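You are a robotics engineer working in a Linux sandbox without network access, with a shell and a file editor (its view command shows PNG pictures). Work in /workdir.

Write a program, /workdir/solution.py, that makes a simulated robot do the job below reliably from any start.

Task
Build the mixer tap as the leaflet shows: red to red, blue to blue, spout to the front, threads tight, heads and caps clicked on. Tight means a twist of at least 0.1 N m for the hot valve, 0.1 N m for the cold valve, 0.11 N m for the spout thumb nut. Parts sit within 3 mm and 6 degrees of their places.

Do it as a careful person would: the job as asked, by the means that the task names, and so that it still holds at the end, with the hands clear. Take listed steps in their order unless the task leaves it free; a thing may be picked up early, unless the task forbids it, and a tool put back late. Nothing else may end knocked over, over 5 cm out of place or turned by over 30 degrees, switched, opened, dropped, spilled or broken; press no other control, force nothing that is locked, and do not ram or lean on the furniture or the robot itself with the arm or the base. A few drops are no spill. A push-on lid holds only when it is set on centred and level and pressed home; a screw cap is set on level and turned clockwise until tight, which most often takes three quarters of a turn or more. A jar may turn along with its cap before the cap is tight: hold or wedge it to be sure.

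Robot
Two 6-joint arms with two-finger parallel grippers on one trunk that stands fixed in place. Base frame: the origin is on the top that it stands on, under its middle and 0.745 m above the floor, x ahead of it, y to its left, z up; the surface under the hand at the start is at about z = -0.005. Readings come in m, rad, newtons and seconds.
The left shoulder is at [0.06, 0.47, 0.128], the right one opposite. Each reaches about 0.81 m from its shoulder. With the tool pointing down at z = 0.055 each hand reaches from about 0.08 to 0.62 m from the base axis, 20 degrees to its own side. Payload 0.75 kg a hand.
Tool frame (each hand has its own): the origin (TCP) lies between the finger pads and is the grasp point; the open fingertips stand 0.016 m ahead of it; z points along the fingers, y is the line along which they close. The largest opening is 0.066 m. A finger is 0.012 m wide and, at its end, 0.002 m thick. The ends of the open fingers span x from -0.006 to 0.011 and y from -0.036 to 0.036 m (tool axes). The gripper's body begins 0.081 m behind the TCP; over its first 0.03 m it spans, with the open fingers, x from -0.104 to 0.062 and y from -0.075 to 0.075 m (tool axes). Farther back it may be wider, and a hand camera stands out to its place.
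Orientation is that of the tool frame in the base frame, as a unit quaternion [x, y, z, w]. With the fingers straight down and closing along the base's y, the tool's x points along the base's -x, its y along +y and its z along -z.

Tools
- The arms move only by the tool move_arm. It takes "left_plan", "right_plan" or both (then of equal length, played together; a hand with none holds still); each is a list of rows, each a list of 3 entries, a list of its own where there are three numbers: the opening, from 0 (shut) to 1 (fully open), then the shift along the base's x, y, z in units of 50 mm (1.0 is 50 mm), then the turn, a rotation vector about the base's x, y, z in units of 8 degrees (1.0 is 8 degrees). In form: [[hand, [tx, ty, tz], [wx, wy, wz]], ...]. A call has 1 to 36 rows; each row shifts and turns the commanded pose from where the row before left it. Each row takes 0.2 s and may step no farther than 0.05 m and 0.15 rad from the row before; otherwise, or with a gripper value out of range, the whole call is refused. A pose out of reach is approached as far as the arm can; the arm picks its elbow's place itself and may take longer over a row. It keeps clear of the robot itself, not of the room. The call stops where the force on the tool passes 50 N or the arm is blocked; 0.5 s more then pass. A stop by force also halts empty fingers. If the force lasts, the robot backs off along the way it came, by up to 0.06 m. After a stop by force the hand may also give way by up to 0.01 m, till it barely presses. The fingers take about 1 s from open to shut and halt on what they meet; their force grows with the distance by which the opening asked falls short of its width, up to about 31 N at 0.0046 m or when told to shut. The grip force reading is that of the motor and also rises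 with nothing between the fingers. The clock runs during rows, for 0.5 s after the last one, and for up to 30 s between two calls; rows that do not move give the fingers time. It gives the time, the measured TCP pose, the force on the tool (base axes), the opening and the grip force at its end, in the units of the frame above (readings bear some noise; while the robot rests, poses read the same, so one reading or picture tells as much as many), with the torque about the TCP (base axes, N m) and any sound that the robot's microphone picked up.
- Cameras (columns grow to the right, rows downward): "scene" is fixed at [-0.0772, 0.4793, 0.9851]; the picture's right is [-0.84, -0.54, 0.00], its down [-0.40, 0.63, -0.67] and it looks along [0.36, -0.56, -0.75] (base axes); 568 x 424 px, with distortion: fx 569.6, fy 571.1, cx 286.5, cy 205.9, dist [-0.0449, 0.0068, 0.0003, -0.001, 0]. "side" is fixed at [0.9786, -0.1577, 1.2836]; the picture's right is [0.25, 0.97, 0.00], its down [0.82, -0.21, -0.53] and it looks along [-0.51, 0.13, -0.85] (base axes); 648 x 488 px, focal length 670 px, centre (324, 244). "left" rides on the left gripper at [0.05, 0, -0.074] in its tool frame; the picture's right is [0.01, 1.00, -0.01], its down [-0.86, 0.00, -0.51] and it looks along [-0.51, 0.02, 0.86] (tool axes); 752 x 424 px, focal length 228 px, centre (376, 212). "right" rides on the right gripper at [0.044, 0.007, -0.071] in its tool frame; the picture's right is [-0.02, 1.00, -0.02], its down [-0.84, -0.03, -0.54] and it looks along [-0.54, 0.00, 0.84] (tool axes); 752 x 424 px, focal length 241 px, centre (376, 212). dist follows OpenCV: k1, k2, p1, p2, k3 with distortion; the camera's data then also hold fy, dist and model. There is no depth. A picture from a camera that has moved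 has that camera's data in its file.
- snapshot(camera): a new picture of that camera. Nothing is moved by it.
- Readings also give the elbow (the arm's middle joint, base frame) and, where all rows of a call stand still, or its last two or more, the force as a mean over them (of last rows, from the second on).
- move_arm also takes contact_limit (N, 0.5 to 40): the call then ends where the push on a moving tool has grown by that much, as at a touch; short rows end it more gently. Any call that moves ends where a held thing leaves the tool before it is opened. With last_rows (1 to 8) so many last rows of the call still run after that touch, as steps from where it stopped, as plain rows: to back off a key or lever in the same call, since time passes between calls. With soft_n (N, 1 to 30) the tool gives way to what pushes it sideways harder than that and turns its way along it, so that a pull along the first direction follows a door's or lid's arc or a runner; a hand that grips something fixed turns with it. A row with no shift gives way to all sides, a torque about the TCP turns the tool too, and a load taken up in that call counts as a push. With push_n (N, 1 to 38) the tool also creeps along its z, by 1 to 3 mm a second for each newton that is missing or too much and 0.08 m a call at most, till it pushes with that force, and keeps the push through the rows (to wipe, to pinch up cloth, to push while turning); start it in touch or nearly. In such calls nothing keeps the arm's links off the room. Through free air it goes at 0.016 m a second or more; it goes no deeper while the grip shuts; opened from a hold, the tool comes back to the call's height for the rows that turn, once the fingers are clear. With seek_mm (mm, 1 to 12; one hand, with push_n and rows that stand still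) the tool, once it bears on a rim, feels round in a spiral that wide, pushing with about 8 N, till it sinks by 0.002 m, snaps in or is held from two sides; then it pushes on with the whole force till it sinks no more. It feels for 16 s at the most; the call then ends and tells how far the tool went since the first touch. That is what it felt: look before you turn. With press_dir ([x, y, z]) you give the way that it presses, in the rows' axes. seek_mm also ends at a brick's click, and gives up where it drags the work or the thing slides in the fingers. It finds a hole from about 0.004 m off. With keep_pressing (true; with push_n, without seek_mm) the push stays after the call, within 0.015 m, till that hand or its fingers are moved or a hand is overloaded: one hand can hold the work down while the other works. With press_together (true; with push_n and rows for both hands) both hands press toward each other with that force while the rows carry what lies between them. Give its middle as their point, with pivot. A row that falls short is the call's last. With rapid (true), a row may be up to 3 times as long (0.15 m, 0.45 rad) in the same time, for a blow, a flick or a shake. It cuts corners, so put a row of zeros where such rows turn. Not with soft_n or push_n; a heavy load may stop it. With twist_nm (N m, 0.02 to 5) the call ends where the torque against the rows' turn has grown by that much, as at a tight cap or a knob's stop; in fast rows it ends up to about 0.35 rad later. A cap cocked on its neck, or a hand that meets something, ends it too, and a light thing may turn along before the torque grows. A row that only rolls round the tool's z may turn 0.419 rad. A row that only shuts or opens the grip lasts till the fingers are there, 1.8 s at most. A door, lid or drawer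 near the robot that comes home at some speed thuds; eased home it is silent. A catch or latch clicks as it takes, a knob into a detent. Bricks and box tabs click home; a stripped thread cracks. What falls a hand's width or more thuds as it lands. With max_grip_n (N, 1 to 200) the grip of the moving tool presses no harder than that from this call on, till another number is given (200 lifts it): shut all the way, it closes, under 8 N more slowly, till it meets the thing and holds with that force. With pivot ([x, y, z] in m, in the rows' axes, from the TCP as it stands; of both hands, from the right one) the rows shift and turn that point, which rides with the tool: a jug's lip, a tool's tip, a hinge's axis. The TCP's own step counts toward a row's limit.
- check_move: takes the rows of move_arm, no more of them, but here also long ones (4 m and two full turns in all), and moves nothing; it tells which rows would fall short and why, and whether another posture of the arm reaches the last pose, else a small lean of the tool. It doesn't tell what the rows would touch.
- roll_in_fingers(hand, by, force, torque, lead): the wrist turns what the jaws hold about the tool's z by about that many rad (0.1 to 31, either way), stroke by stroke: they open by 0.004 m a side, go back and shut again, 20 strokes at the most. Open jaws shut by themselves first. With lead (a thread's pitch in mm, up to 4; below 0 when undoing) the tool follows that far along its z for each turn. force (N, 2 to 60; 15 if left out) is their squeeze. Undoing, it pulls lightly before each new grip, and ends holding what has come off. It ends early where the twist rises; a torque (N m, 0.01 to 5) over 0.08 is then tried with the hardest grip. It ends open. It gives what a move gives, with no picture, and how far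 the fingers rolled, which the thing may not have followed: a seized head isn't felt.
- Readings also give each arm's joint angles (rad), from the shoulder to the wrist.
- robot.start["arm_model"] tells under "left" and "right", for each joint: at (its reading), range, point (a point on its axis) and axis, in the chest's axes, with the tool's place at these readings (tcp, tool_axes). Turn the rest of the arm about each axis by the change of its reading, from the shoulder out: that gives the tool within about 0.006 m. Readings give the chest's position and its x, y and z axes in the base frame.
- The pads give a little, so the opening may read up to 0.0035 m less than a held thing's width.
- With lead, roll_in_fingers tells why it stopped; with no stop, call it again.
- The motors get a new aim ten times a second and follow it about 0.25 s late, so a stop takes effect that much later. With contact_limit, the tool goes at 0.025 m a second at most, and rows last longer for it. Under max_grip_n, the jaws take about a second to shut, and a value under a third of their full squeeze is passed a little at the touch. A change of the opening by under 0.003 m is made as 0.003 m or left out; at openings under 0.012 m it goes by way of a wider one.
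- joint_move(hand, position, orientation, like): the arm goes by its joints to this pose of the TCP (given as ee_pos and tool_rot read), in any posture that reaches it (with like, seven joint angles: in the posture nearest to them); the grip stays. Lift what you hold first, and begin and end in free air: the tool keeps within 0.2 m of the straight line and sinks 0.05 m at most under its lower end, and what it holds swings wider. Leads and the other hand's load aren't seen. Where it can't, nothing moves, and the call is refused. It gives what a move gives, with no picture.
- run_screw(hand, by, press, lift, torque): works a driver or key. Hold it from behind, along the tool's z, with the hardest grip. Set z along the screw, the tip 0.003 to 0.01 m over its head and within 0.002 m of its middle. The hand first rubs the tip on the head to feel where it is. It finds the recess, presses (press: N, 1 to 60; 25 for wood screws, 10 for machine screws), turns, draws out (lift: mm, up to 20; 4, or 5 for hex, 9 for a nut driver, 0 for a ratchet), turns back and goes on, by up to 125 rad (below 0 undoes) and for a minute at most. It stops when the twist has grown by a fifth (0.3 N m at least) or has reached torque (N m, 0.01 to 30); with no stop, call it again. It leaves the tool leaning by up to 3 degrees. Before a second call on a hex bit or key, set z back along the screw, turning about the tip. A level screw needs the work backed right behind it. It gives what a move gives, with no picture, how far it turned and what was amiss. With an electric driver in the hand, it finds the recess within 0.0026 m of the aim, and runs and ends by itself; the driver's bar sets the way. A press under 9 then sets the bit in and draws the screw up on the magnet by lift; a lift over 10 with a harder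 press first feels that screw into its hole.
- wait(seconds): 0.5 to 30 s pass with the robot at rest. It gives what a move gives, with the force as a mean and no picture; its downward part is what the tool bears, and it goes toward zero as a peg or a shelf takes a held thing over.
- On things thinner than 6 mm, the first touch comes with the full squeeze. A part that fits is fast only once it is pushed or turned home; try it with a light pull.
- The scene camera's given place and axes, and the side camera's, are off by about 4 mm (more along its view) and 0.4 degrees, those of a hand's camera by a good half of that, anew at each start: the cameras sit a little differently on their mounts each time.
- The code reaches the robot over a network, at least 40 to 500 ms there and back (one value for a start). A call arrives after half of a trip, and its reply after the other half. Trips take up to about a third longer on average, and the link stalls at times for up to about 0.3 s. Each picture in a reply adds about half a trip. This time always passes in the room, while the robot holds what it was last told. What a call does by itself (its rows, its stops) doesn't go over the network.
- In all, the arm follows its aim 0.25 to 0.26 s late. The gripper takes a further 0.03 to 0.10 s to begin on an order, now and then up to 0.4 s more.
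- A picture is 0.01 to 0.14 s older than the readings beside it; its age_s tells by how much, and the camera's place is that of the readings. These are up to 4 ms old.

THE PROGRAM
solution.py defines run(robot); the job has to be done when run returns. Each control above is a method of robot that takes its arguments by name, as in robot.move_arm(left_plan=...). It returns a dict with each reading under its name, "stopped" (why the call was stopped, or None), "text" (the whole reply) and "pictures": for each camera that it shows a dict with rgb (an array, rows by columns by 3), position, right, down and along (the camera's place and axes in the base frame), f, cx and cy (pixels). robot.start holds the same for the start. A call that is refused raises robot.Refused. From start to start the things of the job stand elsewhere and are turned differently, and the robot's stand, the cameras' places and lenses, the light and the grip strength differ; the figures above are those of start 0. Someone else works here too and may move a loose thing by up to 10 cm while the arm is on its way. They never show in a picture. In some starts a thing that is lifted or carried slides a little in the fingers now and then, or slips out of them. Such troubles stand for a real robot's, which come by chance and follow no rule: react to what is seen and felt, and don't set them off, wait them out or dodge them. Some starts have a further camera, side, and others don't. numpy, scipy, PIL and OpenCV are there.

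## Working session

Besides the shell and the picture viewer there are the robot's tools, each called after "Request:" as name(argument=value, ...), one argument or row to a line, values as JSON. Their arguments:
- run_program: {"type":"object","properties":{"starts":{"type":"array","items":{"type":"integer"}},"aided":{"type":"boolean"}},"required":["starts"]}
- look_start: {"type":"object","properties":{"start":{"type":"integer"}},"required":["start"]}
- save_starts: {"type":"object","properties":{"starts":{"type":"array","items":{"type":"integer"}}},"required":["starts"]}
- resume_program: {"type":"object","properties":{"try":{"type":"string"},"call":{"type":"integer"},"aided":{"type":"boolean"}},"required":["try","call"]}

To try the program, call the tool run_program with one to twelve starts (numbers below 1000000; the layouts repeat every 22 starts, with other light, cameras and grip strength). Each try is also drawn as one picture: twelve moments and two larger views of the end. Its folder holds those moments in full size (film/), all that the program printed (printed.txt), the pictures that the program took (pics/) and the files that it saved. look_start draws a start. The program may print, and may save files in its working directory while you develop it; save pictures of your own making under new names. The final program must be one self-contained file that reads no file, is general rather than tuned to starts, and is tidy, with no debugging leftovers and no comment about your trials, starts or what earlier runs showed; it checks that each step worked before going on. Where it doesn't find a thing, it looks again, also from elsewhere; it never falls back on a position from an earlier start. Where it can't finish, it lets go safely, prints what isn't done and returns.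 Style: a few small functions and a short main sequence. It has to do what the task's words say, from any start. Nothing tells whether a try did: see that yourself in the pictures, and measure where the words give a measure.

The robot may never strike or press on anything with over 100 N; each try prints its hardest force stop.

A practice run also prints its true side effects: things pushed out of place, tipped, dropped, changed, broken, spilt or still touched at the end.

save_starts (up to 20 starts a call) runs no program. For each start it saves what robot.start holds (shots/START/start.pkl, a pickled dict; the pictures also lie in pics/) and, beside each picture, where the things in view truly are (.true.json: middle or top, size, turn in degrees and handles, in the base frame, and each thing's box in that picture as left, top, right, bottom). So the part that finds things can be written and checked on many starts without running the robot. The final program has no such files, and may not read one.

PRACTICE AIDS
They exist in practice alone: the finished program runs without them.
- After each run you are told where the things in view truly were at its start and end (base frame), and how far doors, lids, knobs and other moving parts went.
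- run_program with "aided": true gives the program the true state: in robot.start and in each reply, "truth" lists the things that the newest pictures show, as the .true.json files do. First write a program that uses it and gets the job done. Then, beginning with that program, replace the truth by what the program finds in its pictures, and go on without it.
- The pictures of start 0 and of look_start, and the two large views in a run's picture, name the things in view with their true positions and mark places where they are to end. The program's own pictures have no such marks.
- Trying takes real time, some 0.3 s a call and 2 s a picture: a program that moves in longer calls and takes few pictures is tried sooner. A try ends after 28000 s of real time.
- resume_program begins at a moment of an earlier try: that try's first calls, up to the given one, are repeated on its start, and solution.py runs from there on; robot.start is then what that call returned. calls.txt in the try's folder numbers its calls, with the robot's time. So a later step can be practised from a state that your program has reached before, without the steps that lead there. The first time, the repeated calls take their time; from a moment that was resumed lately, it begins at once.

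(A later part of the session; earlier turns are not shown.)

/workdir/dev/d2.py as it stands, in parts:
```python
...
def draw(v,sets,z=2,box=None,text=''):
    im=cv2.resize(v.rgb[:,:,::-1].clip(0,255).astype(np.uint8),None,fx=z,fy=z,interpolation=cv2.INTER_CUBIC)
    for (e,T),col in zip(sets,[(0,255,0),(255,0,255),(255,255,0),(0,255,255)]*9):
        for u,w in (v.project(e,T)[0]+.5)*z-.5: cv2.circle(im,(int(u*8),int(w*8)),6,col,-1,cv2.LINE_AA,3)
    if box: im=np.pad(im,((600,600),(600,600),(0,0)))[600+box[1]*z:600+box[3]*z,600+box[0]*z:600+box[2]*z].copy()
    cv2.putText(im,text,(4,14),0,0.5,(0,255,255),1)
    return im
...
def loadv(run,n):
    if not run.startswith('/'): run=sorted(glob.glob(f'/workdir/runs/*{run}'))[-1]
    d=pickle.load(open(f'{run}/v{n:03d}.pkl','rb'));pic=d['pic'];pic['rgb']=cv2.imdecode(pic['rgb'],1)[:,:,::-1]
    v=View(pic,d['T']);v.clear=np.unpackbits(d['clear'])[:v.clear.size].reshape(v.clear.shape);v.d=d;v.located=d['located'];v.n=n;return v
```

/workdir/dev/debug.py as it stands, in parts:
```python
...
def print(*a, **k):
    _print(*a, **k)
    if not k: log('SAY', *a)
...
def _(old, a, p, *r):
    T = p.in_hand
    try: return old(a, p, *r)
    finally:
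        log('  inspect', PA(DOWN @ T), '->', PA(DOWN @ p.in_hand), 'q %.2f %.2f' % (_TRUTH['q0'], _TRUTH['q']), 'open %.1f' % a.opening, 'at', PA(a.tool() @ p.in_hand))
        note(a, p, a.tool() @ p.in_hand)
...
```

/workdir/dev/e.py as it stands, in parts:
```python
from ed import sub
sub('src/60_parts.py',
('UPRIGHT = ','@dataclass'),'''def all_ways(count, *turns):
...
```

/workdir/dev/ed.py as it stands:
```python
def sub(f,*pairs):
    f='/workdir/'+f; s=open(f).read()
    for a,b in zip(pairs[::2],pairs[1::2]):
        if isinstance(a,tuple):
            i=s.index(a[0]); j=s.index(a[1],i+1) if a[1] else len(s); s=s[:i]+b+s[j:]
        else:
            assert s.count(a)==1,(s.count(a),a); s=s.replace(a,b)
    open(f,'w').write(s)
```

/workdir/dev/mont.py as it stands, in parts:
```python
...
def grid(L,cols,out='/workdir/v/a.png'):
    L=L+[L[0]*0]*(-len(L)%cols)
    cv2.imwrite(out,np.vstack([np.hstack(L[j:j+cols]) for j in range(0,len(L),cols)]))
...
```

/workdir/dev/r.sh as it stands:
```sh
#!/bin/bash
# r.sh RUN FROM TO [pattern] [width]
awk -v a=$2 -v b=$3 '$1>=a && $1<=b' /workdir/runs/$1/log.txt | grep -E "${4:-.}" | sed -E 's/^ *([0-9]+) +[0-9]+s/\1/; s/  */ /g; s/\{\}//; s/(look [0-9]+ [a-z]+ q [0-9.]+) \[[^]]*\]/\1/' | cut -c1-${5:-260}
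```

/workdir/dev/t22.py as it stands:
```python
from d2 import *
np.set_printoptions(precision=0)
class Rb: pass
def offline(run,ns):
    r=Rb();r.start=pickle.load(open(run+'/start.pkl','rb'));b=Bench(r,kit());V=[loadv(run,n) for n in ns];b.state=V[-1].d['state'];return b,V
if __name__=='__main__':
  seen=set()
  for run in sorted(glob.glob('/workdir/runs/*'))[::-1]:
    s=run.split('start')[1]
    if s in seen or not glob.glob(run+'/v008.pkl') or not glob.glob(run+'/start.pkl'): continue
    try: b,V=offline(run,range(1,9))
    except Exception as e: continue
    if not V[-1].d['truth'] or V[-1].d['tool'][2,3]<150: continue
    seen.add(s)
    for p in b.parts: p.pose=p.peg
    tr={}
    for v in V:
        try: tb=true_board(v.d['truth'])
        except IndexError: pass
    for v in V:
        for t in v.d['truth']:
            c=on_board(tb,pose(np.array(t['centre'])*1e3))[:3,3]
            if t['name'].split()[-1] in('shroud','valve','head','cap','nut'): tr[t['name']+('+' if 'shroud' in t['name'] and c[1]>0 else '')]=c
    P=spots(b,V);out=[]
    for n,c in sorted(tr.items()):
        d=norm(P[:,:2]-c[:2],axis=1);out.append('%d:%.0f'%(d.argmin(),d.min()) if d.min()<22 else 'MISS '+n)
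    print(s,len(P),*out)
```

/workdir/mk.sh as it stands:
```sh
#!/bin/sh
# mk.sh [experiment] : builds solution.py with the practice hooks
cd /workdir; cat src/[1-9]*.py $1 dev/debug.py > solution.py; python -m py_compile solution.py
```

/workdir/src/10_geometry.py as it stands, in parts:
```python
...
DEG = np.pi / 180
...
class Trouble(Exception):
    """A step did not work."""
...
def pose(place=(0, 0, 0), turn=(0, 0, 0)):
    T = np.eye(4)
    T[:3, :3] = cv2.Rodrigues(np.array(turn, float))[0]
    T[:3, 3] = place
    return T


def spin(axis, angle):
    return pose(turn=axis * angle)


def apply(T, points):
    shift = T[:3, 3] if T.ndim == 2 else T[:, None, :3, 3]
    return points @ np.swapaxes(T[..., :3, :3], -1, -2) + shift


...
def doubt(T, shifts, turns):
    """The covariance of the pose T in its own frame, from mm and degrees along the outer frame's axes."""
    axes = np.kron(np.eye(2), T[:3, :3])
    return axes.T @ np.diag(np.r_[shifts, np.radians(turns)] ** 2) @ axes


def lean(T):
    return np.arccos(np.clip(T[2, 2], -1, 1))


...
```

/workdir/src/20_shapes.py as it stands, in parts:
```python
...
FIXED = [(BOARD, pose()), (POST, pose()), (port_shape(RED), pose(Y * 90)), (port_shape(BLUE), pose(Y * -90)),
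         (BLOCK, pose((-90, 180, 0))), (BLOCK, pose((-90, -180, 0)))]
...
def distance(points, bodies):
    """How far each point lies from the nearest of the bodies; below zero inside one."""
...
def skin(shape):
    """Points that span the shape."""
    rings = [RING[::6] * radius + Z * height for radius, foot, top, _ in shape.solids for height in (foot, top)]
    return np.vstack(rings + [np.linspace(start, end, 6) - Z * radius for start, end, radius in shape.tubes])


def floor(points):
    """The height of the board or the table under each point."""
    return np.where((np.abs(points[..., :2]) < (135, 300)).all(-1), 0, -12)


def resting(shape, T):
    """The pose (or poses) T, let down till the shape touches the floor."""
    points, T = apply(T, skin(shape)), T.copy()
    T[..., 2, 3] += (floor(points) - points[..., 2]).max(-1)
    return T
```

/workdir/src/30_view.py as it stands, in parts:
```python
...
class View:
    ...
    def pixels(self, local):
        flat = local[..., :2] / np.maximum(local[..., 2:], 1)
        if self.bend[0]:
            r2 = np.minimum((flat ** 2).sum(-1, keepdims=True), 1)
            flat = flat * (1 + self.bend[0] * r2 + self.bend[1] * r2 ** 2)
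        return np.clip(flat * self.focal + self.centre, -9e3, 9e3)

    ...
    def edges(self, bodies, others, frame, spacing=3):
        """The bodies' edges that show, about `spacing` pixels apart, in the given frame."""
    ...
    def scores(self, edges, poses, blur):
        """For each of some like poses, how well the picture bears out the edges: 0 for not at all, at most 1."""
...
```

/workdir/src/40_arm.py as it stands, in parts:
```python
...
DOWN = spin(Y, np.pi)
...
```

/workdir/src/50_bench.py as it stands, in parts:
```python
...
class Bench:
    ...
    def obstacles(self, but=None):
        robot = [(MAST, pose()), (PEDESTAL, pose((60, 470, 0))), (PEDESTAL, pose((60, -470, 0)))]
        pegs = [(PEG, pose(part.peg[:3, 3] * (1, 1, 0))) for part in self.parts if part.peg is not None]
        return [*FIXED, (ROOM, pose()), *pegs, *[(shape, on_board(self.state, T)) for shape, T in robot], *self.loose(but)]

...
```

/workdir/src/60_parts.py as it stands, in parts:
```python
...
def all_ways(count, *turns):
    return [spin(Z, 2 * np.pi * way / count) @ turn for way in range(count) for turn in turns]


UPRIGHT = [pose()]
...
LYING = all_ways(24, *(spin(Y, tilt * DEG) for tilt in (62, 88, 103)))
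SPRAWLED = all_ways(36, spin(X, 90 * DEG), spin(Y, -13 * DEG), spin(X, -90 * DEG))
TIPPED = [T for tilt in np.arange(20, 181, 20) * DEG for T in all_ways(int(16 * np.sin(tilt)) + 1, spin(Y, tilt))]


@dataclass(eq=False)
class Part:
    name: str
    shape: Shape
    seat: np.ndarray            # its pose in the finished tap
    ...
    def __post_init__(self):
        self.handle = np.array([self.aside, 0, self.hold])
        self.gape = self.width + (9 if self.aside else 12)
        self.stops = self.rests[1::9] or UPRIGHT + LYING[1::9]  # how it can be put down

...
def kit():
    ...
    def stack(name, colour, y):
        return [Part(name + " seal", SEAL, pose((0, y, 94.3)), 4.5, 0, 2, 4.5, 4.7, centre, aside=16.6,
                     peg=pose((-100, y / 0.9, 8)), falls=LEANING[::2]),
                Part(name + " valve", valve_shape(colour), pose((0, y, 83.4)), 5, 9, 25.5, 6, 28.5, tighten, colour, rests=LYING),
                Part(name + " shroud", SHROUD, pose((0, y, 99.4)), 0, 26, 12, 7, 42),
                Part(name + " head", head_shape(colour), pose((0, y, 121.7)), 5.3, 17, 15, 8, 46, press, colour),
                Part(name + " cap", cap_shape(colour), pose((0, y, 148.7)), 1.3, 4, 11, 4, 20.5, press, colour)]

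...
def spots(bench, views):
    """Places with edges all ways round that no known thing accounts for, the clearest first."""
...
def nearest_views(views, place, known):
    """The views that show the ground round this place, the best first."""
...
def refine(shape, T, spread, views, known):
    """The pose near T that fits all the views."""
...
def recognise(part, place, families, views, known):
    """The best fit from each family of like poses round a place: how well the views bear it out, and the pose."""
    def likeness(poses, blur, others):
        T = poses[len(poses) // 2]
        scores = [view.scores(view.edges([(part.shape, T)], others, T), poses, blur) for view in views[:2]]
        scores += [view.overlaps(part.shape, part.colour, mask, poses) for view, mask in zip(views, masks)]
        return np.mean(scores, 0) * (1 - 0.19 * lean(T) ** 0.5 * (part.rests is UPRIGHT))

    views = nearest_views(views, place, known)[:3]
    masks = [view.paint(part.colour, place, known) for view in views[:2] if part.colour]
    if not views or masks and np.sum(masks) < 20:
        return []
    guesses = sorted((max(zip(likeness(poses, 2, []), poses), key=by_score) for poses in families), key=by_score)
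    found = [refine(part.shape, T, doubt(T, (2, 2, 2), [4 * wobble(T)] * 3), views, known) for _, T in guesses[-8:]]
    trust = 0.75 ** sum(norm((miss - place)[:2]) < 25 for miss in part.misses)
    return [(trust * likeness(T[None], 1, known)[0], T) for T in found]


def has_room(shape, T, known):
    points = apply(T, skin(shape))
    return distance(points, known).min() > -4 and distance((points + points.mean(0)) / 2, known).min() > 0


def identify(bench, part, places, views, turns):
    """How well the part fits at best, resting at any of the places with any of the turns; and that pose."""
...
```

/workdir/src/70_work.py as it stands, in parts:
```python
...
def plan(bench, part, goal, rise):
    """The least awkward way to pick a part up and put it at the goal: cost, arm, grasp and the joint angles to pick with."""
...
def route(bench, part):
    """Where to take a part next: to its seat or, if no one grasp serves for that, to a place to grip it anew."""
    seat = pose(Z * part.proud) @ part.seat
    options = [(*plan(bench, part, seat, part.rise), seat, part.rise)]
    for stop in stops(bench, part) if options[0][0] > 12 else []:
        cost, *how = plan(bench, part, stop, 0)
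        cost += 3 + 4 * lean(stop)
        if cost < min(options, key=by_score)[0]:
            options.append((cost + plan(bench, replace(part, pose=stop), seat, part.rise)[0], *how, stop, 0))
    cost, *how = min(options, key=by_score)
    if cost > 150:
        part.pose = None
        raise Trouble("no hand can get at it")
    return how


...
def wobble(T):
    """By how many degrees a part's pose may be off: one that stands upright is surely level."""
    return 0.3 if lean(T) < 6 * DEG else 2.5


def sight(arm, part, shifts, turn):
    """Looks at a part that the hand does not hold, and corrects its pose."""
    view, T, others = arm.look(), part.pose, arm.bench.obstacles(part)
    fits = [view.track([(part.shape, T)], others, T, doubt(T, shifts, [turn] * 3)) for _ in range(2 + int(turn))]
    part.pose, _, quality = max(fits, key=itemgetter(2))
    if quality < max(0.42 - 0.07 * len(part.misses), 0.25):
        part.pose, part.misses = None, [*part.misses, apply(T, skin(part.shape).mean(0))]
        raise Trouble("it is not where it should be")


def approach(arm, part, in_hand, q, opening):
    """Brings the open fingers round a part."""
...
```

View /workdir/v/a.png

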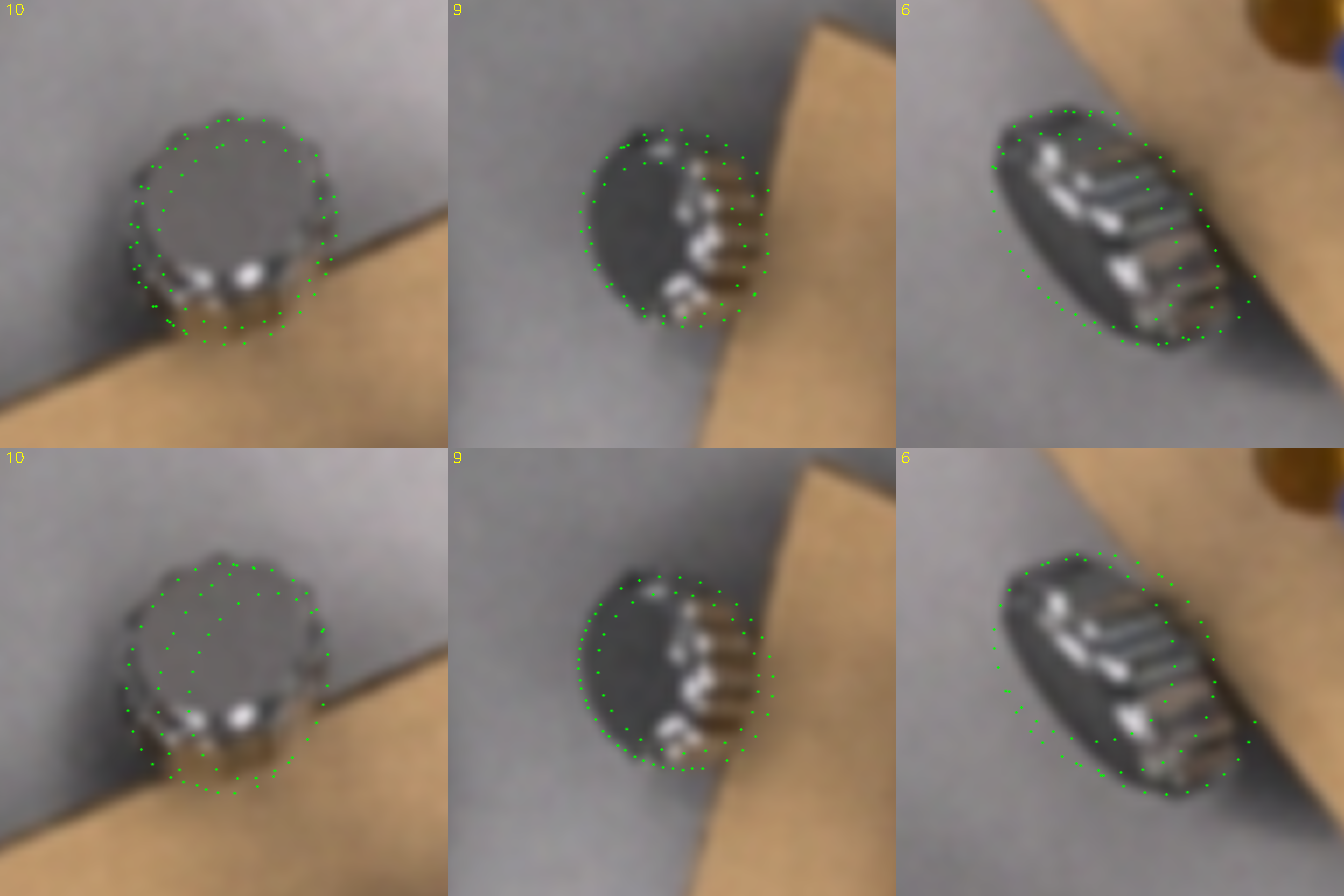

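```bash
cd /workdir/dev && cat > t38.py <<'E'
from t22 import *
run='/workdir/runs/043_start13'
b,V=offline(run,range(1,11))
for p,T in zip(b.parts,loadv(run,11).d['poses']): p.pose=T
p=b.parts[12];p.pose=None;known=b.obstacles();P=spots(b,V);print(P[:3])
views=nearest_views(V,P[0],known)[:3];L=[]
T0=pose((149,-256.3,1.5),Y*39*DEG)@pose(-Z*9)
print(T0[:3,3],resting(p.shape,T0)[:3,3],has_room(p.shape,T0,known))
for T in (T0,refine(p.shape,T0,doubt(T0,(2,2,2),[10]*3),views,known)):
    print(T[:3,3],lean(T)/DEG,np.arctan2(T[1,2],T[0,2])/DEG)
    for v in views:
        print('%.2f %.2f'%tuple(v.scores(v.edges([(p.shape,T)],known,T),T[None],k)[0] for k in (1,2)))
        u,w=v.pixels(apply(inv(v.T),apply(T,Z*9))).astype(int)
        L.append(draw(v,[(v.edges([(p.shape,T)],FIXED,pose(),3),pose())],7,(u-32,w-32,u+32,w+32),str(v.n)))
grid(L,3)
E
python t38.py
```

```text
[[ 144. -252.    0.]
 [ -87.    3.   12.]
 [  78. -240.   12.]]
[ 143. -256.   -5.] [ 143. -256.   -4.] True
[ 143. -256.   -5.] 39.0 0.0
0.34 0.35
0.39 0.50
0.45 0.48
[ 145. -258.   -7.] 10.481800737533959 12.590354543346107
0.32 0.35
0.48 0.46
0.47 0.57
```

View /workdir/v/a.png

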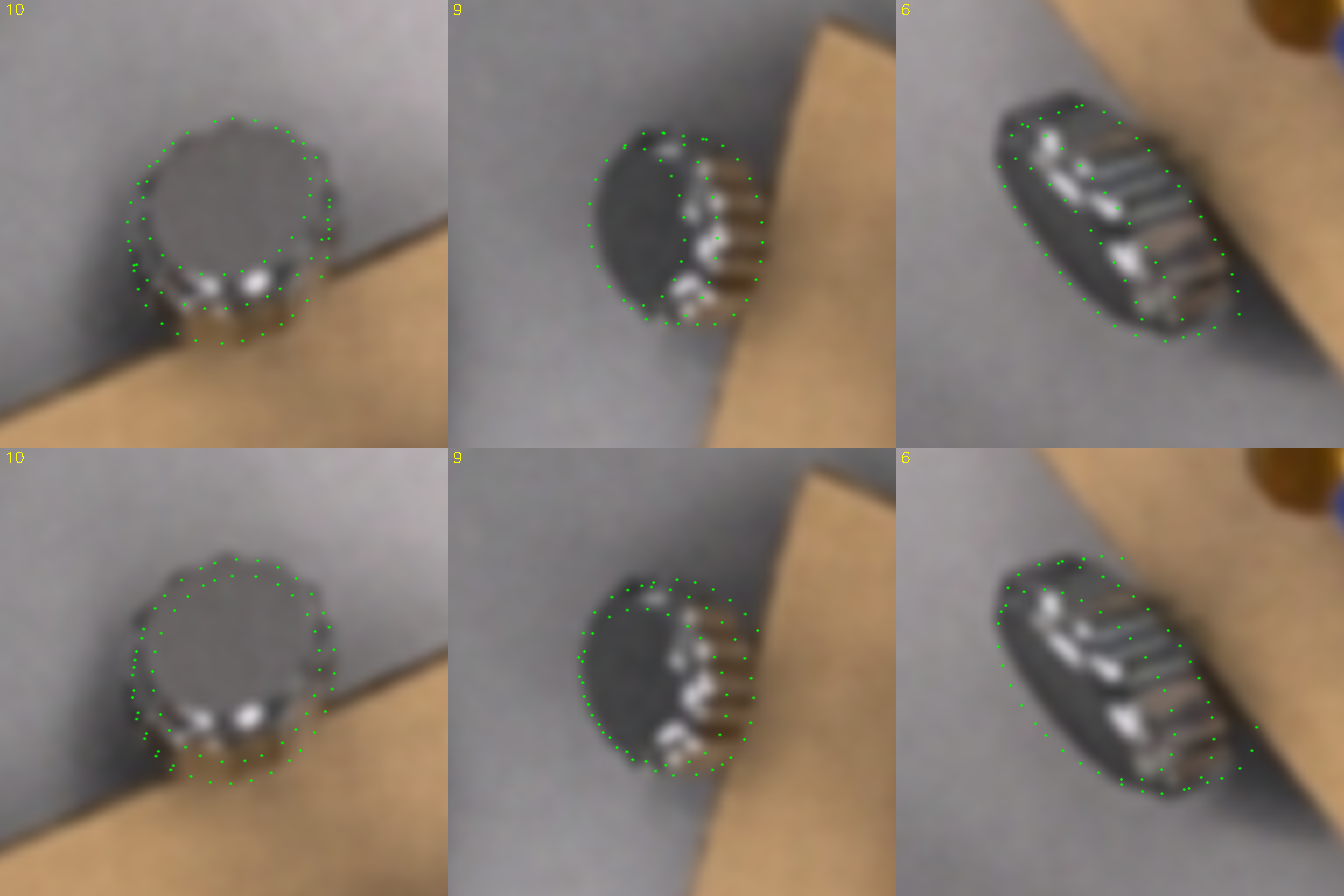

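```bash
cd /workdir/dev && python - <<'E'
from ed import sub
sub('src/60_parts.py',
("TIPPED = [", "\n\n\n@dataclass"),
"""TIPPED = all_ways(4, *(spin(Y, tilt * DEG) for tilt in (20, 32, 44))) + LYING + [DOWN]  # first: off the board's edge""",
"        self.gape =", "        self.stands = self.rests is UPRIGHT and not self.aside\n        self.gape =",
"(1 - 0.19 * lean(T) ** 0.5 * (part.rests is UPRIGHT))", "(1 - 0.09 * lean(T) * part.stands)",
"    found = [refine(part.shape, T, doubt(T, (2, 2, 2), [4 * wobble(T)] * 3), views, known) for _, T in guesses[-8:]]\n",
"    play = np.full(3, 1 if part.stands else 4)\n    found = [refine(part.shape, T, doubt(T, (2, 2, 2), play * wobble(T)), views, known) for _, T in guesses[-8:]]\n",
"""    points = apply(T, skin(shape))
    return distance(points, known).min() > -4 and distance((points + points.mean(0)) / 2, known).min() > 0
""",
"""    points = apply(T, skin(shape))
    if lean(T) < 8 * DEG and not on_its_foot(T):
        return False
    return distance(points, known).min() > -4 and distance((points + points.mean(0)) / 2, known).min() > 0
""",
"def has_room", '''def on_its_foot(T):
    return lean(T) < 8 * DEG and abs(T[2, 3] - floor(T[:3, 3])) < 3.5


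def has_room''',
"rests=LYING),", "rests=LYING, falls=UPRIGHT),")
sub('src/70_work.py',
"""        raise Trouble("it is not where it should be")
""","""        raise Trouble("it is not where it should be")
    if part.stands and on_its_foot(part.pose):
        part.pose = pose(part.pose[:3, 3])
""",
"""    options = [(*plan(bench, part, seat, part.rise), seat, part.rise)]
""","""    cost, *how = plan(bench, part, seat, part.rise)
    options = [(cost + 15 * (part.stands and lean(part.pose) > 10 * DEG), *how, seat, part.rise)]
""")
E
cat t23.py; (python t37.py 0 & python t37.py 1; wait); grep -h IDENT ../runs/043*/log.txt | awk '$1<60' | sed -E 's/.*IDENT//' | awk '{printf "%s %s z%s; ", $2,$5,$8} END{print ""}'
```

```text
from t22 import *
seen=set()
for run in sorted(glob.glob('/workdir/runs/*'))[::-1]:
    s=run.split('start')[1]
    if s in seen or not glob.glob(run+'/v008.pkl') or not glob.glob(run+'/start.pkl') or int(s)%2!=int(sys.argv[1]): continue
    try: b,V=offline(run,range(1,9))
    except Exception as e: continue
    if not V[-1].d['truth'] or V[-1].d['tool'][2,3]<150: continue
    seen.add(s);t0=time.time()
    for p in b.parts: p.pose=p.peg
    for v in V:
        try: tb=true_board(v.d['truth'])
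        except IndexError: pass
    tr=[(t['name'],on_board(tb,pose(np.array(t['centre'])*1e3))[:3,3]) for v in V for t in v.d['truth']]
    out=[]
    for p in sorted(b.parts, key=lambda part: (not part.colour, len(part.rests), -part.width)):
        if p.pose is None:
            P=spots(b,V);sc,p.pose=identify(b,p,P,V,p.rests)
            C=[c for n,c in tr if n.split()[-1]==p.name.split()[-1] and (not p.colour or n[:3]==p.name[:3])]
            if p.pose is None or not C: out.append('NONE '+p.name);continue
            m=apply(p.pose,Z*skin(p.shape)[:,2].max()/2);e=min(norm((m-c)[:2]) for c in C);d=norm(P[:,:2]-m[:2],axis=1)
            out.append('%.2f(%d:%.0f)'%(sc,d.argmin(),d.min())+(' BAD %s %.0f'%(p.name,e) if e>6 else ''))
    print(s,*out,'%.0fs'%(time.time()-t0))
start13 thumb nut 39 *0.44(#0 @142,-258 L40) 8s
start13 thumb nut 38 *0.48(#0 @144,-258 L21) 0.32(#1 @-71,74 L103) 7s
start11 thumb nut 0 *0.43(#1 @104,-246 L0) 0.34(#2 @-155,-266 L103) 0.33(#0 @-91,-318 L104) 7s
_start8 thumb nut 0 *0.54(#1 @-131,-208 L0) 7s
start12 hot shroud 0 *0.70(#0 @95,-158 L0) 0.31(#1 @68,88 L65) 7s
start14 hot head 0 *0.75(#0 @24,149 L0) 7s
start16 hot cap 0 *0.88(#0 @-91,-45 L0) 5s
start14 thumb nut 0 *0.59(#0 @-116,-254 L0) *0.58(#1 @-116,-254 L0) 0.38(#3 @-72,186 L62) 7s
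start13 thumb nut 38 *0.46(#0 @143,-258 L40) 0.32(#1 @-74,98 L0) 8s
start11 thumb nut 0 *0.48(#0 @104,-246 L0) 0.35(#2 @-152,-258 L89) 0.33(#1 @-91,-321 L102) 8s
start16 spout 13 *0.63(#1 @48,-230 L13) *0.40(#0 @-106,-233 L93) 0.32(#2 @-94,-215 L10) 12s
start16 thumb nut 0 *0.49(#0 @81,-324 L0) 7s
start11 cold shroud 0 *0.61(#0 @-40,-175 L0) 0.37(#1 @-159,-289 L80) 0.30(#3 @-104,85 L64) 8s
_start8 cold head 0 *0.61(#0 @75,159 L0) 7s
start13 cold cap 0 *0.75(#0 @-79,-15 L0) 5s
start12 thumb nut 0 *0.59(#0 @-57,-142 L0) 6s
head 0.56 z0.4; head 0.47 z0.1; cap 0.79 z-0.7; cap 0.86 z-0.3; valve 0.46 z20.0; valve 0.59 z8.4; shroud 0.79 z0.7; shroud 0.68 z-0.3; nut 0.52 z0.7; head 0.64 z-0.4; head 0.46 z-0.3; cap 0.86 z-0.8; cap 0.78 z-0.7; valve 0.41 z21.0; valve 0.56 z8.5; shroud 0.78 z-0.2; shroud 0.76 z-0.8; nut 0.55 z0.9; head 0.62 z-0.4; head 0.47 z-0.7; cap 0.80 z-0.7; cap 0.75 z-0.5; valve 0.59 z9.3; valve 0.47 z18.0; shroud 0.74 z-0.1; shroud 0.71 z-0.5; nut 0.31 z-1.4; head 0.64 z-0.5; head 0.48 z-0.4; cap 0.91 z-0.9; cap 0.85 z-0.7; valve 0.50 z20.5; valve 0.59 z7.5; shroud 0.79 z-0.5; shroud 0.74 z-0.6; nut 0.57 z1.3; head 0.60 z-0.7; head 0.53 z0.1; cap 0.88 z-0.6; cap 0.79 z-0.9; valve 0.62 z-3.3; valve 0.54 z8.5; shroud 0.79 z-0.0; shroud 0.75 z-0.0; nut 0.46 z-11.7; head 0.58 z0.1; head 0.45 z0.3; cap 0.87 z-0.4; cap 0.84 z-0.6; valve 0.57 z9.4; valve 0.47 z7.3; shroud 0.85 z0.5; shroud 0.71 z0.5; nut 0.51 z1.6; 
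```

```bash
cd /workdir && ./mk.sh && cd dev && (timeout 560 python t23.py 0 & timeout 560 python t23.py 1; wait) | grep -E "BAD|NONE|Error" ; df -h /workdir | tail -1
```

```text
13 0.73(0:7) 0.65(1:7) 0.78(2:25) 0.75(3:6) 0.59(0:11) 0.43(0:7) 0.72(1:9) 0.67(0:5) 0.39(5:22) BAD thumb nut 159 46s
8 0.72(1:4) 0.60(0:7) 0.88(4:13) 0.84(3:8) 0.57(1:19) 0.36(0:20) BAD cold valve 23 0.73(1:4) 0.62(0:6) 0.54(0:12) 38s
0 0.78(2:2) 0.66(0:6) 0.91(3:12) 0.83(2:6) 0.18(1:6) BAD hot valve 20 0.52(0:10) 0.62(1:4) 0.53(0:5) 0.47(2:7) 47s
/dev/vda        252G  5.8G   76G   8% /
```

```bash
cd /workdir/dev && sed -e "s#runs/\*#runs/04[3-9]*#; s/range(1,9)/range(1,11)/" t23.py > t39.py && (timeout 560 python t39.py 0 & timeout 560 python t39.py 1; wait)
```

```text
13 0.77(1:6) 0.65(1:3) 0.79(2:25) 0.75(4:6) 0.60(1:11) 0.47(0:10) 0.72(1:9) 0.68(0:5) 0.31(4:22) BAD thumb nut 157 48s
11 0.68(1:13) 0.66(1:10) 0.80(5:8) 0.86(2:13) 0.44(1:9) 0.59(0:13) 0.65(0:11) 0.60(0:5) 0.48(4:13) 38s
8 0.73(1:7) 0.60(1:7) 0.88(4:12) 0.84(3:5) 0.58(1:15) 0.47(0:6) 0.78(1:8) 0.62(0:6) 0.53(1:16) 42s
16 0.74(1:6) 0.68(2:4) 0.88(4:7) 0.78(3:1) 0.64(1:11) 0.55(0:18) 0.70(0:4) 0.65(0:1) 0.49(0:15) 46s
14 0.75(0:7) 0.67(0:0) 0.89(6:2) 0.86(2:6) 0.51(1:14) 0.61(0:5) 0.69(0:5) 0.68(1:8) 0.58(1:8) 53s
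12 0.76(0:2) 0.63(0:2) 0.86(3:2) 0.79(2:2) 0.41(1:14) 0.57(0:11) 0.70(1:7) 0.69(1:5) 0.58(0:12) 53s
```

Request:
run_program(
  starts=[8,11,13,16,19,20],
  aided=true,
)

```text
start 8: the program ran to its end; ended at 2358 s after 1637 calls; force stops 0; side effects: none; picture: runs/044_start8/film.png
truly, at the start (base frame, m): valve seal middle [0.24, 0.063, 0.018], turned -98.0 degrees; valve shroud middle [0.331, 0.141, 0.019], turned -123.0 degrees; valve seal middle [0.254, -0.14, 0.018], turned 82.0 degrees; valve shroud middle [0.356, -0.22, 0.019], turned 55.0 degrees; spout bearing middle [0.314, -0.302, 0.018], turned -59.0 degrees; swivel spout middle [0.45, -0.031, 0.039], turned 4.0 degrees; hot valve middle [0.518, 0.252, 0.008], turned 67.0 degrees; hot tap head middle [0.452, -0.218, 0.024], turned 76.0 degrees; hot index cap middle [0.249, -0.085, 0.015], turned 15.0 degrees; cold valve middle [0.416, -0.35, 0.012], turned -133.0 degrees; cold tap head middle [0.415, 0.133, 0.024], turned -126.0 degrees; cold index cap middle [0.243, -0.014, 0.015], turned 156.0 degrees; spout thumb nut middle [0.228, -0.252, 0.017], turned -11.0 degrees; mixer body middle [0.348, -0.032, 0.084], turned -86.0 degrees; mixer tap board middle [0.348, -0.032, 0.019], turned -86.0 degrees; mixer tap leaflet middle [0.614, -0.021, 0.128], turned -86.0 degrees
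truly, at the end (base frame, m): valve seal middle [0.342, 0.058, 0.105], turned 133.0 degrees; valve shroud middle [0.342, 0.058, 0.119], turned 87.0 degrees; valve seal middle [0.354, -0.124, 0.105], turned 128.0 degrees; valve shroud middle [0.353, -0.125, 0.119], turned 55.0 degrees; spout bearing middle [0.349, -0.034, 0.101], turned 4.0 degrees; swivel spout middle [0.277, -0.039, 0.135], turned -86.0 degrees; hot valve middle [0.342, 0.058, 0.123], turned 27.0 degrees; hot tap head middle [0.342, 0.058, 0.147], turned -28.0 degrees; hot index cap middle [0.342, 0.058, 0.166], turned 30.0 degrees; cold valve middle [0.353, -0.125, 0.123], turned 84.0 degrees; cold tap head middle [0.353, -0.125, 0.147], turned -51.0 degrees; cold index cap middle [0.353, -0.125, 0.166], turned 124.0 degrees; spout thumb nut middle [0.348, -0.033, 0.153], turned 71.0 degrees
hot seal: it is not down on the port
The tap is built.

start 11: the program ran to its end; ended at 2145 s after 1533 calls; force stops 0; side effects: none; picture: runs/044_start11/film.png
truly, at the start (base frame, m): valve seal middle [0.163, 0.037, 0.017], turned -97.0 degrees; valve shroud middle [0.33, 0.115, 0.018], turned 86.0 degrees; valve seal middle [0.169, -0.17, 0.017], turned 84.0 degrees; valve shroud middle [0.234, -0.246, 0.018], turned -156.0 degrees; spout bearing middle [0.226, -0.336, 0.017], turned 87.0 degrees; swivel spout middle [0.374, -0.066, 0.038], turned 2.0 degrees; hot valve middle [0.152, 0.168, 0.019], turned -175.0 degrees; hot tap head middle [0.361, 0.064, 0.023], turned -24.0 degrees; hot index cap middle [0.166, -0.018, 0.014], turned 59.0 degrees; cold valve middle [0.198, -0.427, 0.007], turned -112.0 degrees; cold tap head middle [0.381, -0.236, 0.023],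 turned 9.0 degrees; cold index cap middle [0.18, -0.118, 0.014], turned -87.0 degrees; spout thumb nut middle [0.388, -0.313, 0.016], turned -148.0 degrees
truly, at the end (base frame, m): valve seal middle [0.267, 0.029, 0.106], turned -114.0 degrees; valve shroud middle [0.266, 0.029, 0.12], turned 55.0 degrees; valve seal middle [0.271, -0.157, 0.106], turned 135.0 degrees; valve shroud middle [0.271, -0.157, 0.12], turned -142.0 degrees; spout bearing middle [0.269, -0.064, 0.101], turned 119.0 degrees; swivel spout middle [0.197, -0.069, 0.135], turned -86.0 degrees; hot valve middle [0.267, 0.029, 0.123], turned 142.0 degrees; hot tap head middle [0.267, 0.029, 0.148], turned -174.0 degrees; hot index cap middle [0.267, 0.029, 0.168], turned 95.0 degrees; cold valve middle [0.271, -0.157, 0.123], turned -19.0 degrees; cold tap head middle [0.271, -0.157, 0.148], turned 24.0 degrees; cold index cap middle [0.271, -0.157, 0.168], turned -163.0 degrees; spout thumb nut middle [0.269, -0.064, 0.154], turned -75.0 degrees
cold shroud: it is not where it should be
The tap is built.

start 13: the program ran to its end; ended at 2255 s after 1485 calls; force stops 0; side effects: none; picture: runs/044_start13/film.png
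truly, at the start (base frame, m): valve seal middle [0.185, 0.081, 0.017], turned 99.0 degrees; valve shroud middle [0.249, 0.205, 0.018], turned 96.0 degrees; valve seal middle [0.202, -0.106, 0.017], turned 114.0 degrees; valve shroud middle [0.351, 0.143, 0.018], turned -108.0 degrees; spout bearing middle [0.263, -0.253, 0.017], turned 87.0 degrees; swivel spout middle [0.381, 0.0, 0.036], turned 6.0 degrees; hot valve middle [0.073, 0.152, 0.008], turned 44.0 degrees; hot tap head middle [0.305, -0.167, 0.023], turned -178.0 degrees; hot index cap middle [0.189, 0.004, 0.015], turned 38.0 degrees; cold valve middle [0.387, -0.251, 0.022], turned -81.0 degrees; cold tap head middle [0.375, -0.145, 0.023], turned 75.0 degrees; cold index cap middle [0.215, -0.025, 0.015], turned -20.0 degrees; spout thumb nut middle [0.446, -0.231, 0.009], turned -35.0 degrees; mixer body middle [0.287, -0.004, 0.078], turned -85.0 degrees; mixer tap board middle [0.287, -0.004, 0.018], turned -85.0 degrees; mixer tap leaflet middle [0.557, 0.03, 0.129], turned -85.0 degrees
truly, at the end (base frame, m): valve seal middle [0.28, 0.083, 0.098], turned 60.0 degrees; valve shroud middle [0.279, 0.084, 0.111], turned 66.0 degrees; valve seal middle [0.295, -0.084, 0.098], turned 35.0 degrees; valve shroud middle [0.296, -0.084, 0.111], turned -18.0 degrees; spout bearing middle [0.288, -0.001, 0.093], turned 116.0 degrees; swivel spout middle [0.222, -0.008, 0.124], turned -84.0 degrees; hot valve middle [0.28, 0.084, 0.114], turned 101.0 degrees; hot tap head middle [0.28, 0.084, 0.136], turned -161.0 degrees; hot index cap middle [0.28, 0.084, 0.154], turned 68.0 degrees; cold valve middle [0.295, -0.084, 0.114], turned 27.0 degrees; cold tap head middle [0.295, -0.084, 0.136],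 turned 120.0 degrees; cold index cap middle [0.295, -0.084, 0.154], turned -111.0 degrees; spout thumb nut middle [0.287, 0.0, 0.142], turned 104.0 degrees
thumb nut: it is not where it should be
The tap is built.

start 16: the program ran to its end; ended at 1946 s after 1390 calls; force stops 0; side effects: none; picture: runs/044_start16/film.png
truly, at the start (base frame, m): valve seal middle [0.17, 0.064, 0.013], turned 85.0 degrees; valve shroud middle [0.28, 0.139, 0.014], turned -80.0 degrees; valve seal middle [0.187, -0.136, 0.013], turned 110.0 degrees; valve shroud middle [0.348, 0.157, 0.014], turned -47.0 degrees; spout bearing middle [0.25, -0.294, 0.014], turned 82.0 degrees; swivel spout middle [0.379, -0.024, 0.034], turned 5.0 degrees; hot valve middle [0.103, 0.227, 0.013], turned 137.0 degrees; hot tap head middle [0.391, -0.197, 0.019], turned -177.0 degrees; hot index cap middle [0.191, -0.08, 0.011], turned 50.0 degrees; cold valve middle [0.181, -0.391, 0.004], turned -123.0 degrees; cold tap head middle [0.297, -0.203, 0.019], turned 92.0 degrees; cold index cap middle [0.178, -0.015, 0.011], turned 155.0 degrees; spout thumb nut middle [0.386, -0.344, 0.0], turned 63.0 degrees; mixer body middle [0.278, -0.027, 0.079], turned -85.0 degrees; mixer tap board middle [0.278, -0.027, 0.014], turned -85.0 degrees; mixer tap leaflet middle [0.542, -0.068, 0.124], turned -88.0 degrees
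truly, at the end (base frame, m): valve seal middle [0.27, 0.063, 0.1], turned -36.0 degrees; valve shroud middle [0.285, -0.117, 0.114], turned -33.0 degrees; valve seal middle [0.285, -0.117, 0.1], turned 166.0 degrees; valve shroud middle [0.27, 0.064, 0.114], turned -62.0 degrees; spout bearing middle [0.278, -0.027, 0.095], turned 98.0 degrees; swivel spout middle [0.208, -0.035, 0.129], turned -83.0 degrees; hot valve middle [0.27, 0.063, 0.117], turned 47.0 degrees; hot tap head middle [0.27, 0.063, 0.142], turned -42.0 degrees; hot index cap middle [0.27, 0.063, 0.16], turned 170.0 degrees; cold valve middle [0.285, -0.117, 0.117], turned 127.0 degrees; cold tap head middle [0.285, -0.117, 0.142], turned 168.0 degrees; cold index cap middle [0.285, -0.117, 0.16], turned 139.0 degrees; spout thumb nut middle [0.278, -0.027, 0.147], turned -24.0 degrees
The tap is built.

start 19: the program ran to its end; ended at 2485 s after 1577 calls; force stops 0; side effects: none; picture: runs/044_start19/film.png
truly, at the start (base frame, m): valve seal middle [0.195, 0.021, 0.019], turned -95.0 degrees; valve shroud middle [0.283, 0.098, 0.02], turned 10.0 degrees; valve seal middle [0.214, -0.183, 0.019], turned 99.0 degrees; valve shroud middle [0.335, -0.241, 0.02], turned 111.0 degrees; spout bearing middle [0.281, -0.343, 0.019], turned 99.0 degrees; swivel spout middle [0.409, -0.067, 0.04], turned 6.0 degrees; hot valve middle [0.287, 0.195, 0.021], turned 81.0 degrees; hot tap head middle [0.385, 0.115, 0.025], turned -132.0 degrees; hot index cap middle [0.208, -0.114, 0.016], turned -63.0 degrees; cold valve middle [0.389, -0.322, 0.021], turned -86.0 degrees; cold tap head middle [0.429, -0.204, 0.025], turned -180.0 degrees; cold index cap middle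 [0.228, -0.034, 0.016], turned -73.0 degrees; spout thumb nut middle [0.205, -0.337, 0.018], turned 89.0 degrees; mixer body middle [0.307, -0.072, 0.085], turned -85.0 degrees; mixer tap board middle [0.307, -0.072, 0.02], turned -85.0 degrees
truly, at the end (base frame, m): valve seal middle [0.297, 0.02, 0.107], turned -113.0 degrees; valve shroud middle [0.297, 0.021, 0.121], turned -4.0 degrees; valve seal middle [0.314, -0.163, 0.107], turned 153.0 degrees; valve shroud middle [0.314, -0.163, 0.121], turned -173.0 degrees; spout bearing middle [0.306, -0.072, 0.102], turned 127.0 degrees; swivel spout middle [0.234, -0.078, 0.136], turned -85.0 degrees; hot valve middle [0.297, 0.02, 0.124], turned 81.0 degrees; hot tap head middle [0.297, 0.02, 0.149], turned -146.0 degrees; hot index cap middle [0.297, 0.02, 0.168], turned -1.0 degrees; cold valve middle [0.314, -0.164, 0.124], turned -9.0 degrees; cold tap head middle [0.314, -0.164, 0.149], turned 165.0 degrees; cold index cap middle [0.314, -0.164, 0.168], turned 166.0 degrees; spout thumb nut middle [0.306, -0.072, 0.155], turned 150.0 degrees
The tap is built.

start 20: the program ran to its end; ended at 875 s after 580 calls; force stops 0; side effects: none; picture: runs/044_start20/film.png
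truly, at the start (base frame, m): valve seal middle [0.265, 0.044, 0.017], turned -103.0 degrees; valve shroud middle [0.352, 0.142, 0.018], turned -58.0 degrees; valve seal middle [0.276, -0.165, 0.017], turned 112.0 degrees; valve shroud middle [0.356, -0.259, 0.018], turned -132.0 degrees; spout bearing middle [0.337, -0.331, 0.017], turned 76.0 degrees; swivel spout middle [0.479, -0.055, 0.038], turned 4.0 degrees; hot valve middle [0.285, 0.171, 0.019], turned 108.0 degrees; hot tap head middle [0.452, -0.252, 0.023], turned -166.0 degrees; hot index cap middle [0.27, -0.038, 0.014], turned 139.0 degrees; cold valve middle [0.266, -0.33, 0.019], turned 29.0 degrees; cold tap head middle [0.448, 0.109, 0.023], turned 84.0 degrees; cold index cap middle [0.276, -0.084, 0.014], turned 73.0 degrees; spout thumb nut middle [0.397, -0.323, 0.016], turned -63.0 degrees; mixer body middle [0.374, -0.055, 0.084], turned -87.0 degrees; mixer tap board middle [0.374, -0.055, 0.018], turned -87.0 degrees; mixer tap leaflet middle [0.641, -0.089, 0.126], turned -88.0 degrees
truly, at the end (base frame, m): valve seal middle [0.369, 0.038, 0.106], turned -162.0 degrees; valve shroud middle [0.352, 0.142, 0.018], turned -58.0 degrees; valve seal middle [0.381, -0.148, 0.106], turned 153.0 degrees; valve shroud middle [0.356, -0.259, 0.018], turned -132.0 degrees; spout bearing middle [0.337, -0.331, 0.017], turned 76.0 degrees; swivel spout middle [0.479, -0.055, 0.038], turned 4.0 degrees; hot valve middle [0.285, 0.171, 0.019], turned 109.0 degrees; hot tap head middle [0.452, -0.252, 0.023], turned -166.0 degrees; hot index cap middle [0.27, -0.038, 0.014], turned 139.0 degrees; cold valve middle [0.267, -0.33, 0.019], turned 30.0 degrees; cold tap head middle [0.449, 0.109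, 0.023], turned 84.0 degrees; cold index cap middle [0.276, -0.084, 0.014], turned 73.0 degrees; spout thumb nut middle [0.397, -0.323, 0.016], turned -63.0 degrees
hot valve: it is not where it should be
hot valve: it is not where it should be
hot valve: it is not where it should be
hot valve: it is not where it should be
hot valve: it is not where it should be
hot valve: it is nowhere to be seen
hot valve: it is not on its thread
hot valve: the fingers missed it
Not done: hot valve, cold valve, hot shroud, cold shroud, hot head, cold head, hot cap, cold cap, bearing, spout, thumb nut
```

```bash
cd /workdir && dev/r.sh 044_start20 0 9999 "hot valve|SAY" 150 | head -40; cd dev; cat s.py; python s.py 044_start20 1 f 1 2 3 4 5 6
```

```text
36 IDENT hot valve 16 72 0.35 [-98.1 7.7 8.1 lean 58.1 to 102] 32s
243 PLAN hot valve [-98.1 7.7 8.1 lean 58.1 to 102] cost 1.1 left hand [19.6 0.0 -6.7 lean 60.0 to 180] q [-1.2 0.8 1. 0. 1.4 0.1] to [0.0 90.0 88.4 l
248 sight [-98.1 7.7 8.1 lean 58.1 to 102] -> none q 0.20 hot valve
248 TRUE hot valve [-74.8 220.8 12.9] foot -17.3 tilt 105 yaw 196
248 SAY hot valve: it is not where it should be
289 IDENT hot valve 4 73 0.27 [-84.9 224.1 20.7 lean 91.7 to -14] 5s
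289 FOUND hot valve [-84.9 224.1 20.7 lean 91.7 to -14]
289 TRUE hot valve [-74.8 220.8 12.9] foot -17.3 tilt 105 yaw 196
289 PLAN hot valve [-84.9 224.1 20.7 lean 91.7 to -14] cost 3.6 left hand [23.0 0.0 6.0 lean 90.0 to 180] q [-0.9 0.3 1.9 0. 1. 2.5] to [0.0 90.0 88.4
296 sight [-84.9 224.1 20.7 lean 91.7 to -14] -> none q 0.23 hot valve
296 TRUE hot valve [-74.8 220.8 12.9] foot -17.3 tilt 105 yaw 196
296 SAY hot valve: it is not where it should be
338 IDENT hot valve 5 73 0.29 [-92.6 7.0 7.4 lean 59.9 to 112] 5s
338 FOUND hot valve [-92.6 7.0 7.4 lean 59.9 to 112]
338 TRUE hot valve [-74.8 220.8 12.9] foot -17.3 tilt 105 yaw 196
338 PLAN hot valve [-92.6 7.0 7.4 lean 59.9 to 112] cost 2.0 right hand [19.6 0.0 -6.7 lean 60.0 to 180] q [ 1.2 0.5 1.4 -0.1 1.2 2.2] to [0.0 90.0 88
344 sight [-92.6 7.0 7.4 lean 59.9 to 112] -> none q 0.20 hot valve
344 TRUE hot valve [-74.8 220.8 12.9] foot -17.3 tilt 105 yaw 196
344 SAY hot valve: it is not where it should be
387 IDENT hot valve 6 73 0.19 [-98.7 36.4 7.7 lean 62.0 to -105] 5s
387 FOUND hot valve [-98.7 36.4 7.7 lean 62.0 to -105]
387 TRUE hot valve [-74.8 220.8 12.9] foot -17.3 tilt 105 yaw 196
387 PLAN hot valve [-98.7 36.4 7.7 lean 62.0 to -105] cost 1.3 right hand [19.6 0.0 -6.7 lean 60.0 to 180] q [ 1.2 0.5 1.5 -0.1 1.1 -0.3] to [0.0 90.0
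391 sight [-98.7 36.4 7.7 lean 62.0 to -105] -> none q 0.23 hot valve
391 TRUE hot valve [-74.8 220.8 12.9] foot -17.3 tilt 105 yaw 196
391 SAY hot valve: it is not where it should be
432 IDENT hot valve 7 73 0.21 [-85.7 221.6 20.8 lean 93.7 to -13] 4s
432 FOUND hot valve [-85.7 221.6 20.8 lean 93.7 to -13]
432 TRUE hot valve [-74.8 220.8 12.9] foot -17.3 tilt 105 yaw 196
432 PLAN hot valve [-85.7 221.6 20.8 lean 93.7 to -13] cost 5.7 left hand [-26.5 0.0 -2.7 lean 70.0 to 0] q [-0.8 0.5 1.6 -0.2 1.4 -0.5] to [0.0 90.0 
439 sight [-85.7 221.6 20.8 lean 93.7 to -13] -> [-81.7 225.1 20.5 lean 94.4 to -11] q 0.25 hot valve
441 sight [-81.7 225.1 20.5 lean 94.4 to -11] -> none q 0.22 hot valve
441 TRUE hot valve [-74.8 220.8 12.9] foot -17.3 tilt 105 yaw 196
441 SAY hot valve: it is not where it should be
481 IDENT hot valve 8 73 0.14 [-83.3 224.4 16.6 lean 75.0 to -25] 5s
481 TRUE hot valve [-74.8 220.8 12.9] foot -17.3 tilt 105 yaw 196
481 SAY hot valve: it is nowhere to be seen
524 IDENT hot valve 8 73 0.17 [-104.8 3.1 7.7 lean 62.0 to 75] 7s
524 FOUND hot valve [-2.4 89.2 88.6 lean 0.7 to -148]
524 TRUE hot valve [-74.8 220.8 12.9] foot -17.3 tilt 105 yaw 196
from d2 import *
# s.py run zoom box views... : model overlay
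run=sys.argv[1];z=int(sys.argv[2]);box={'f':(0,0,752,424),'c':(256,60,496,300),'w':(196,20,556,340),'n':(296,110,456,270)}[sys.argv[3][0]]
L=[];K=kit()
for a in sys.argv[4:]:
    if ':' in a: run,a=a.split(':')
    v=loadv(run,int(a));B=[(p.shape,T) for p,T in zip(K,v.d['poses']) if T is not None]
    sets=[(v.edges(FIXED,B,pose(),5),pose())]+([(v.edges(B,FIXED,pose(),5),pose())] if B else [])
    L.append(draw(v,[] if sys.argv[3][1:] else sets,z,box,a))
grid(L,max(1,1510//L[0].shape[1]))
```

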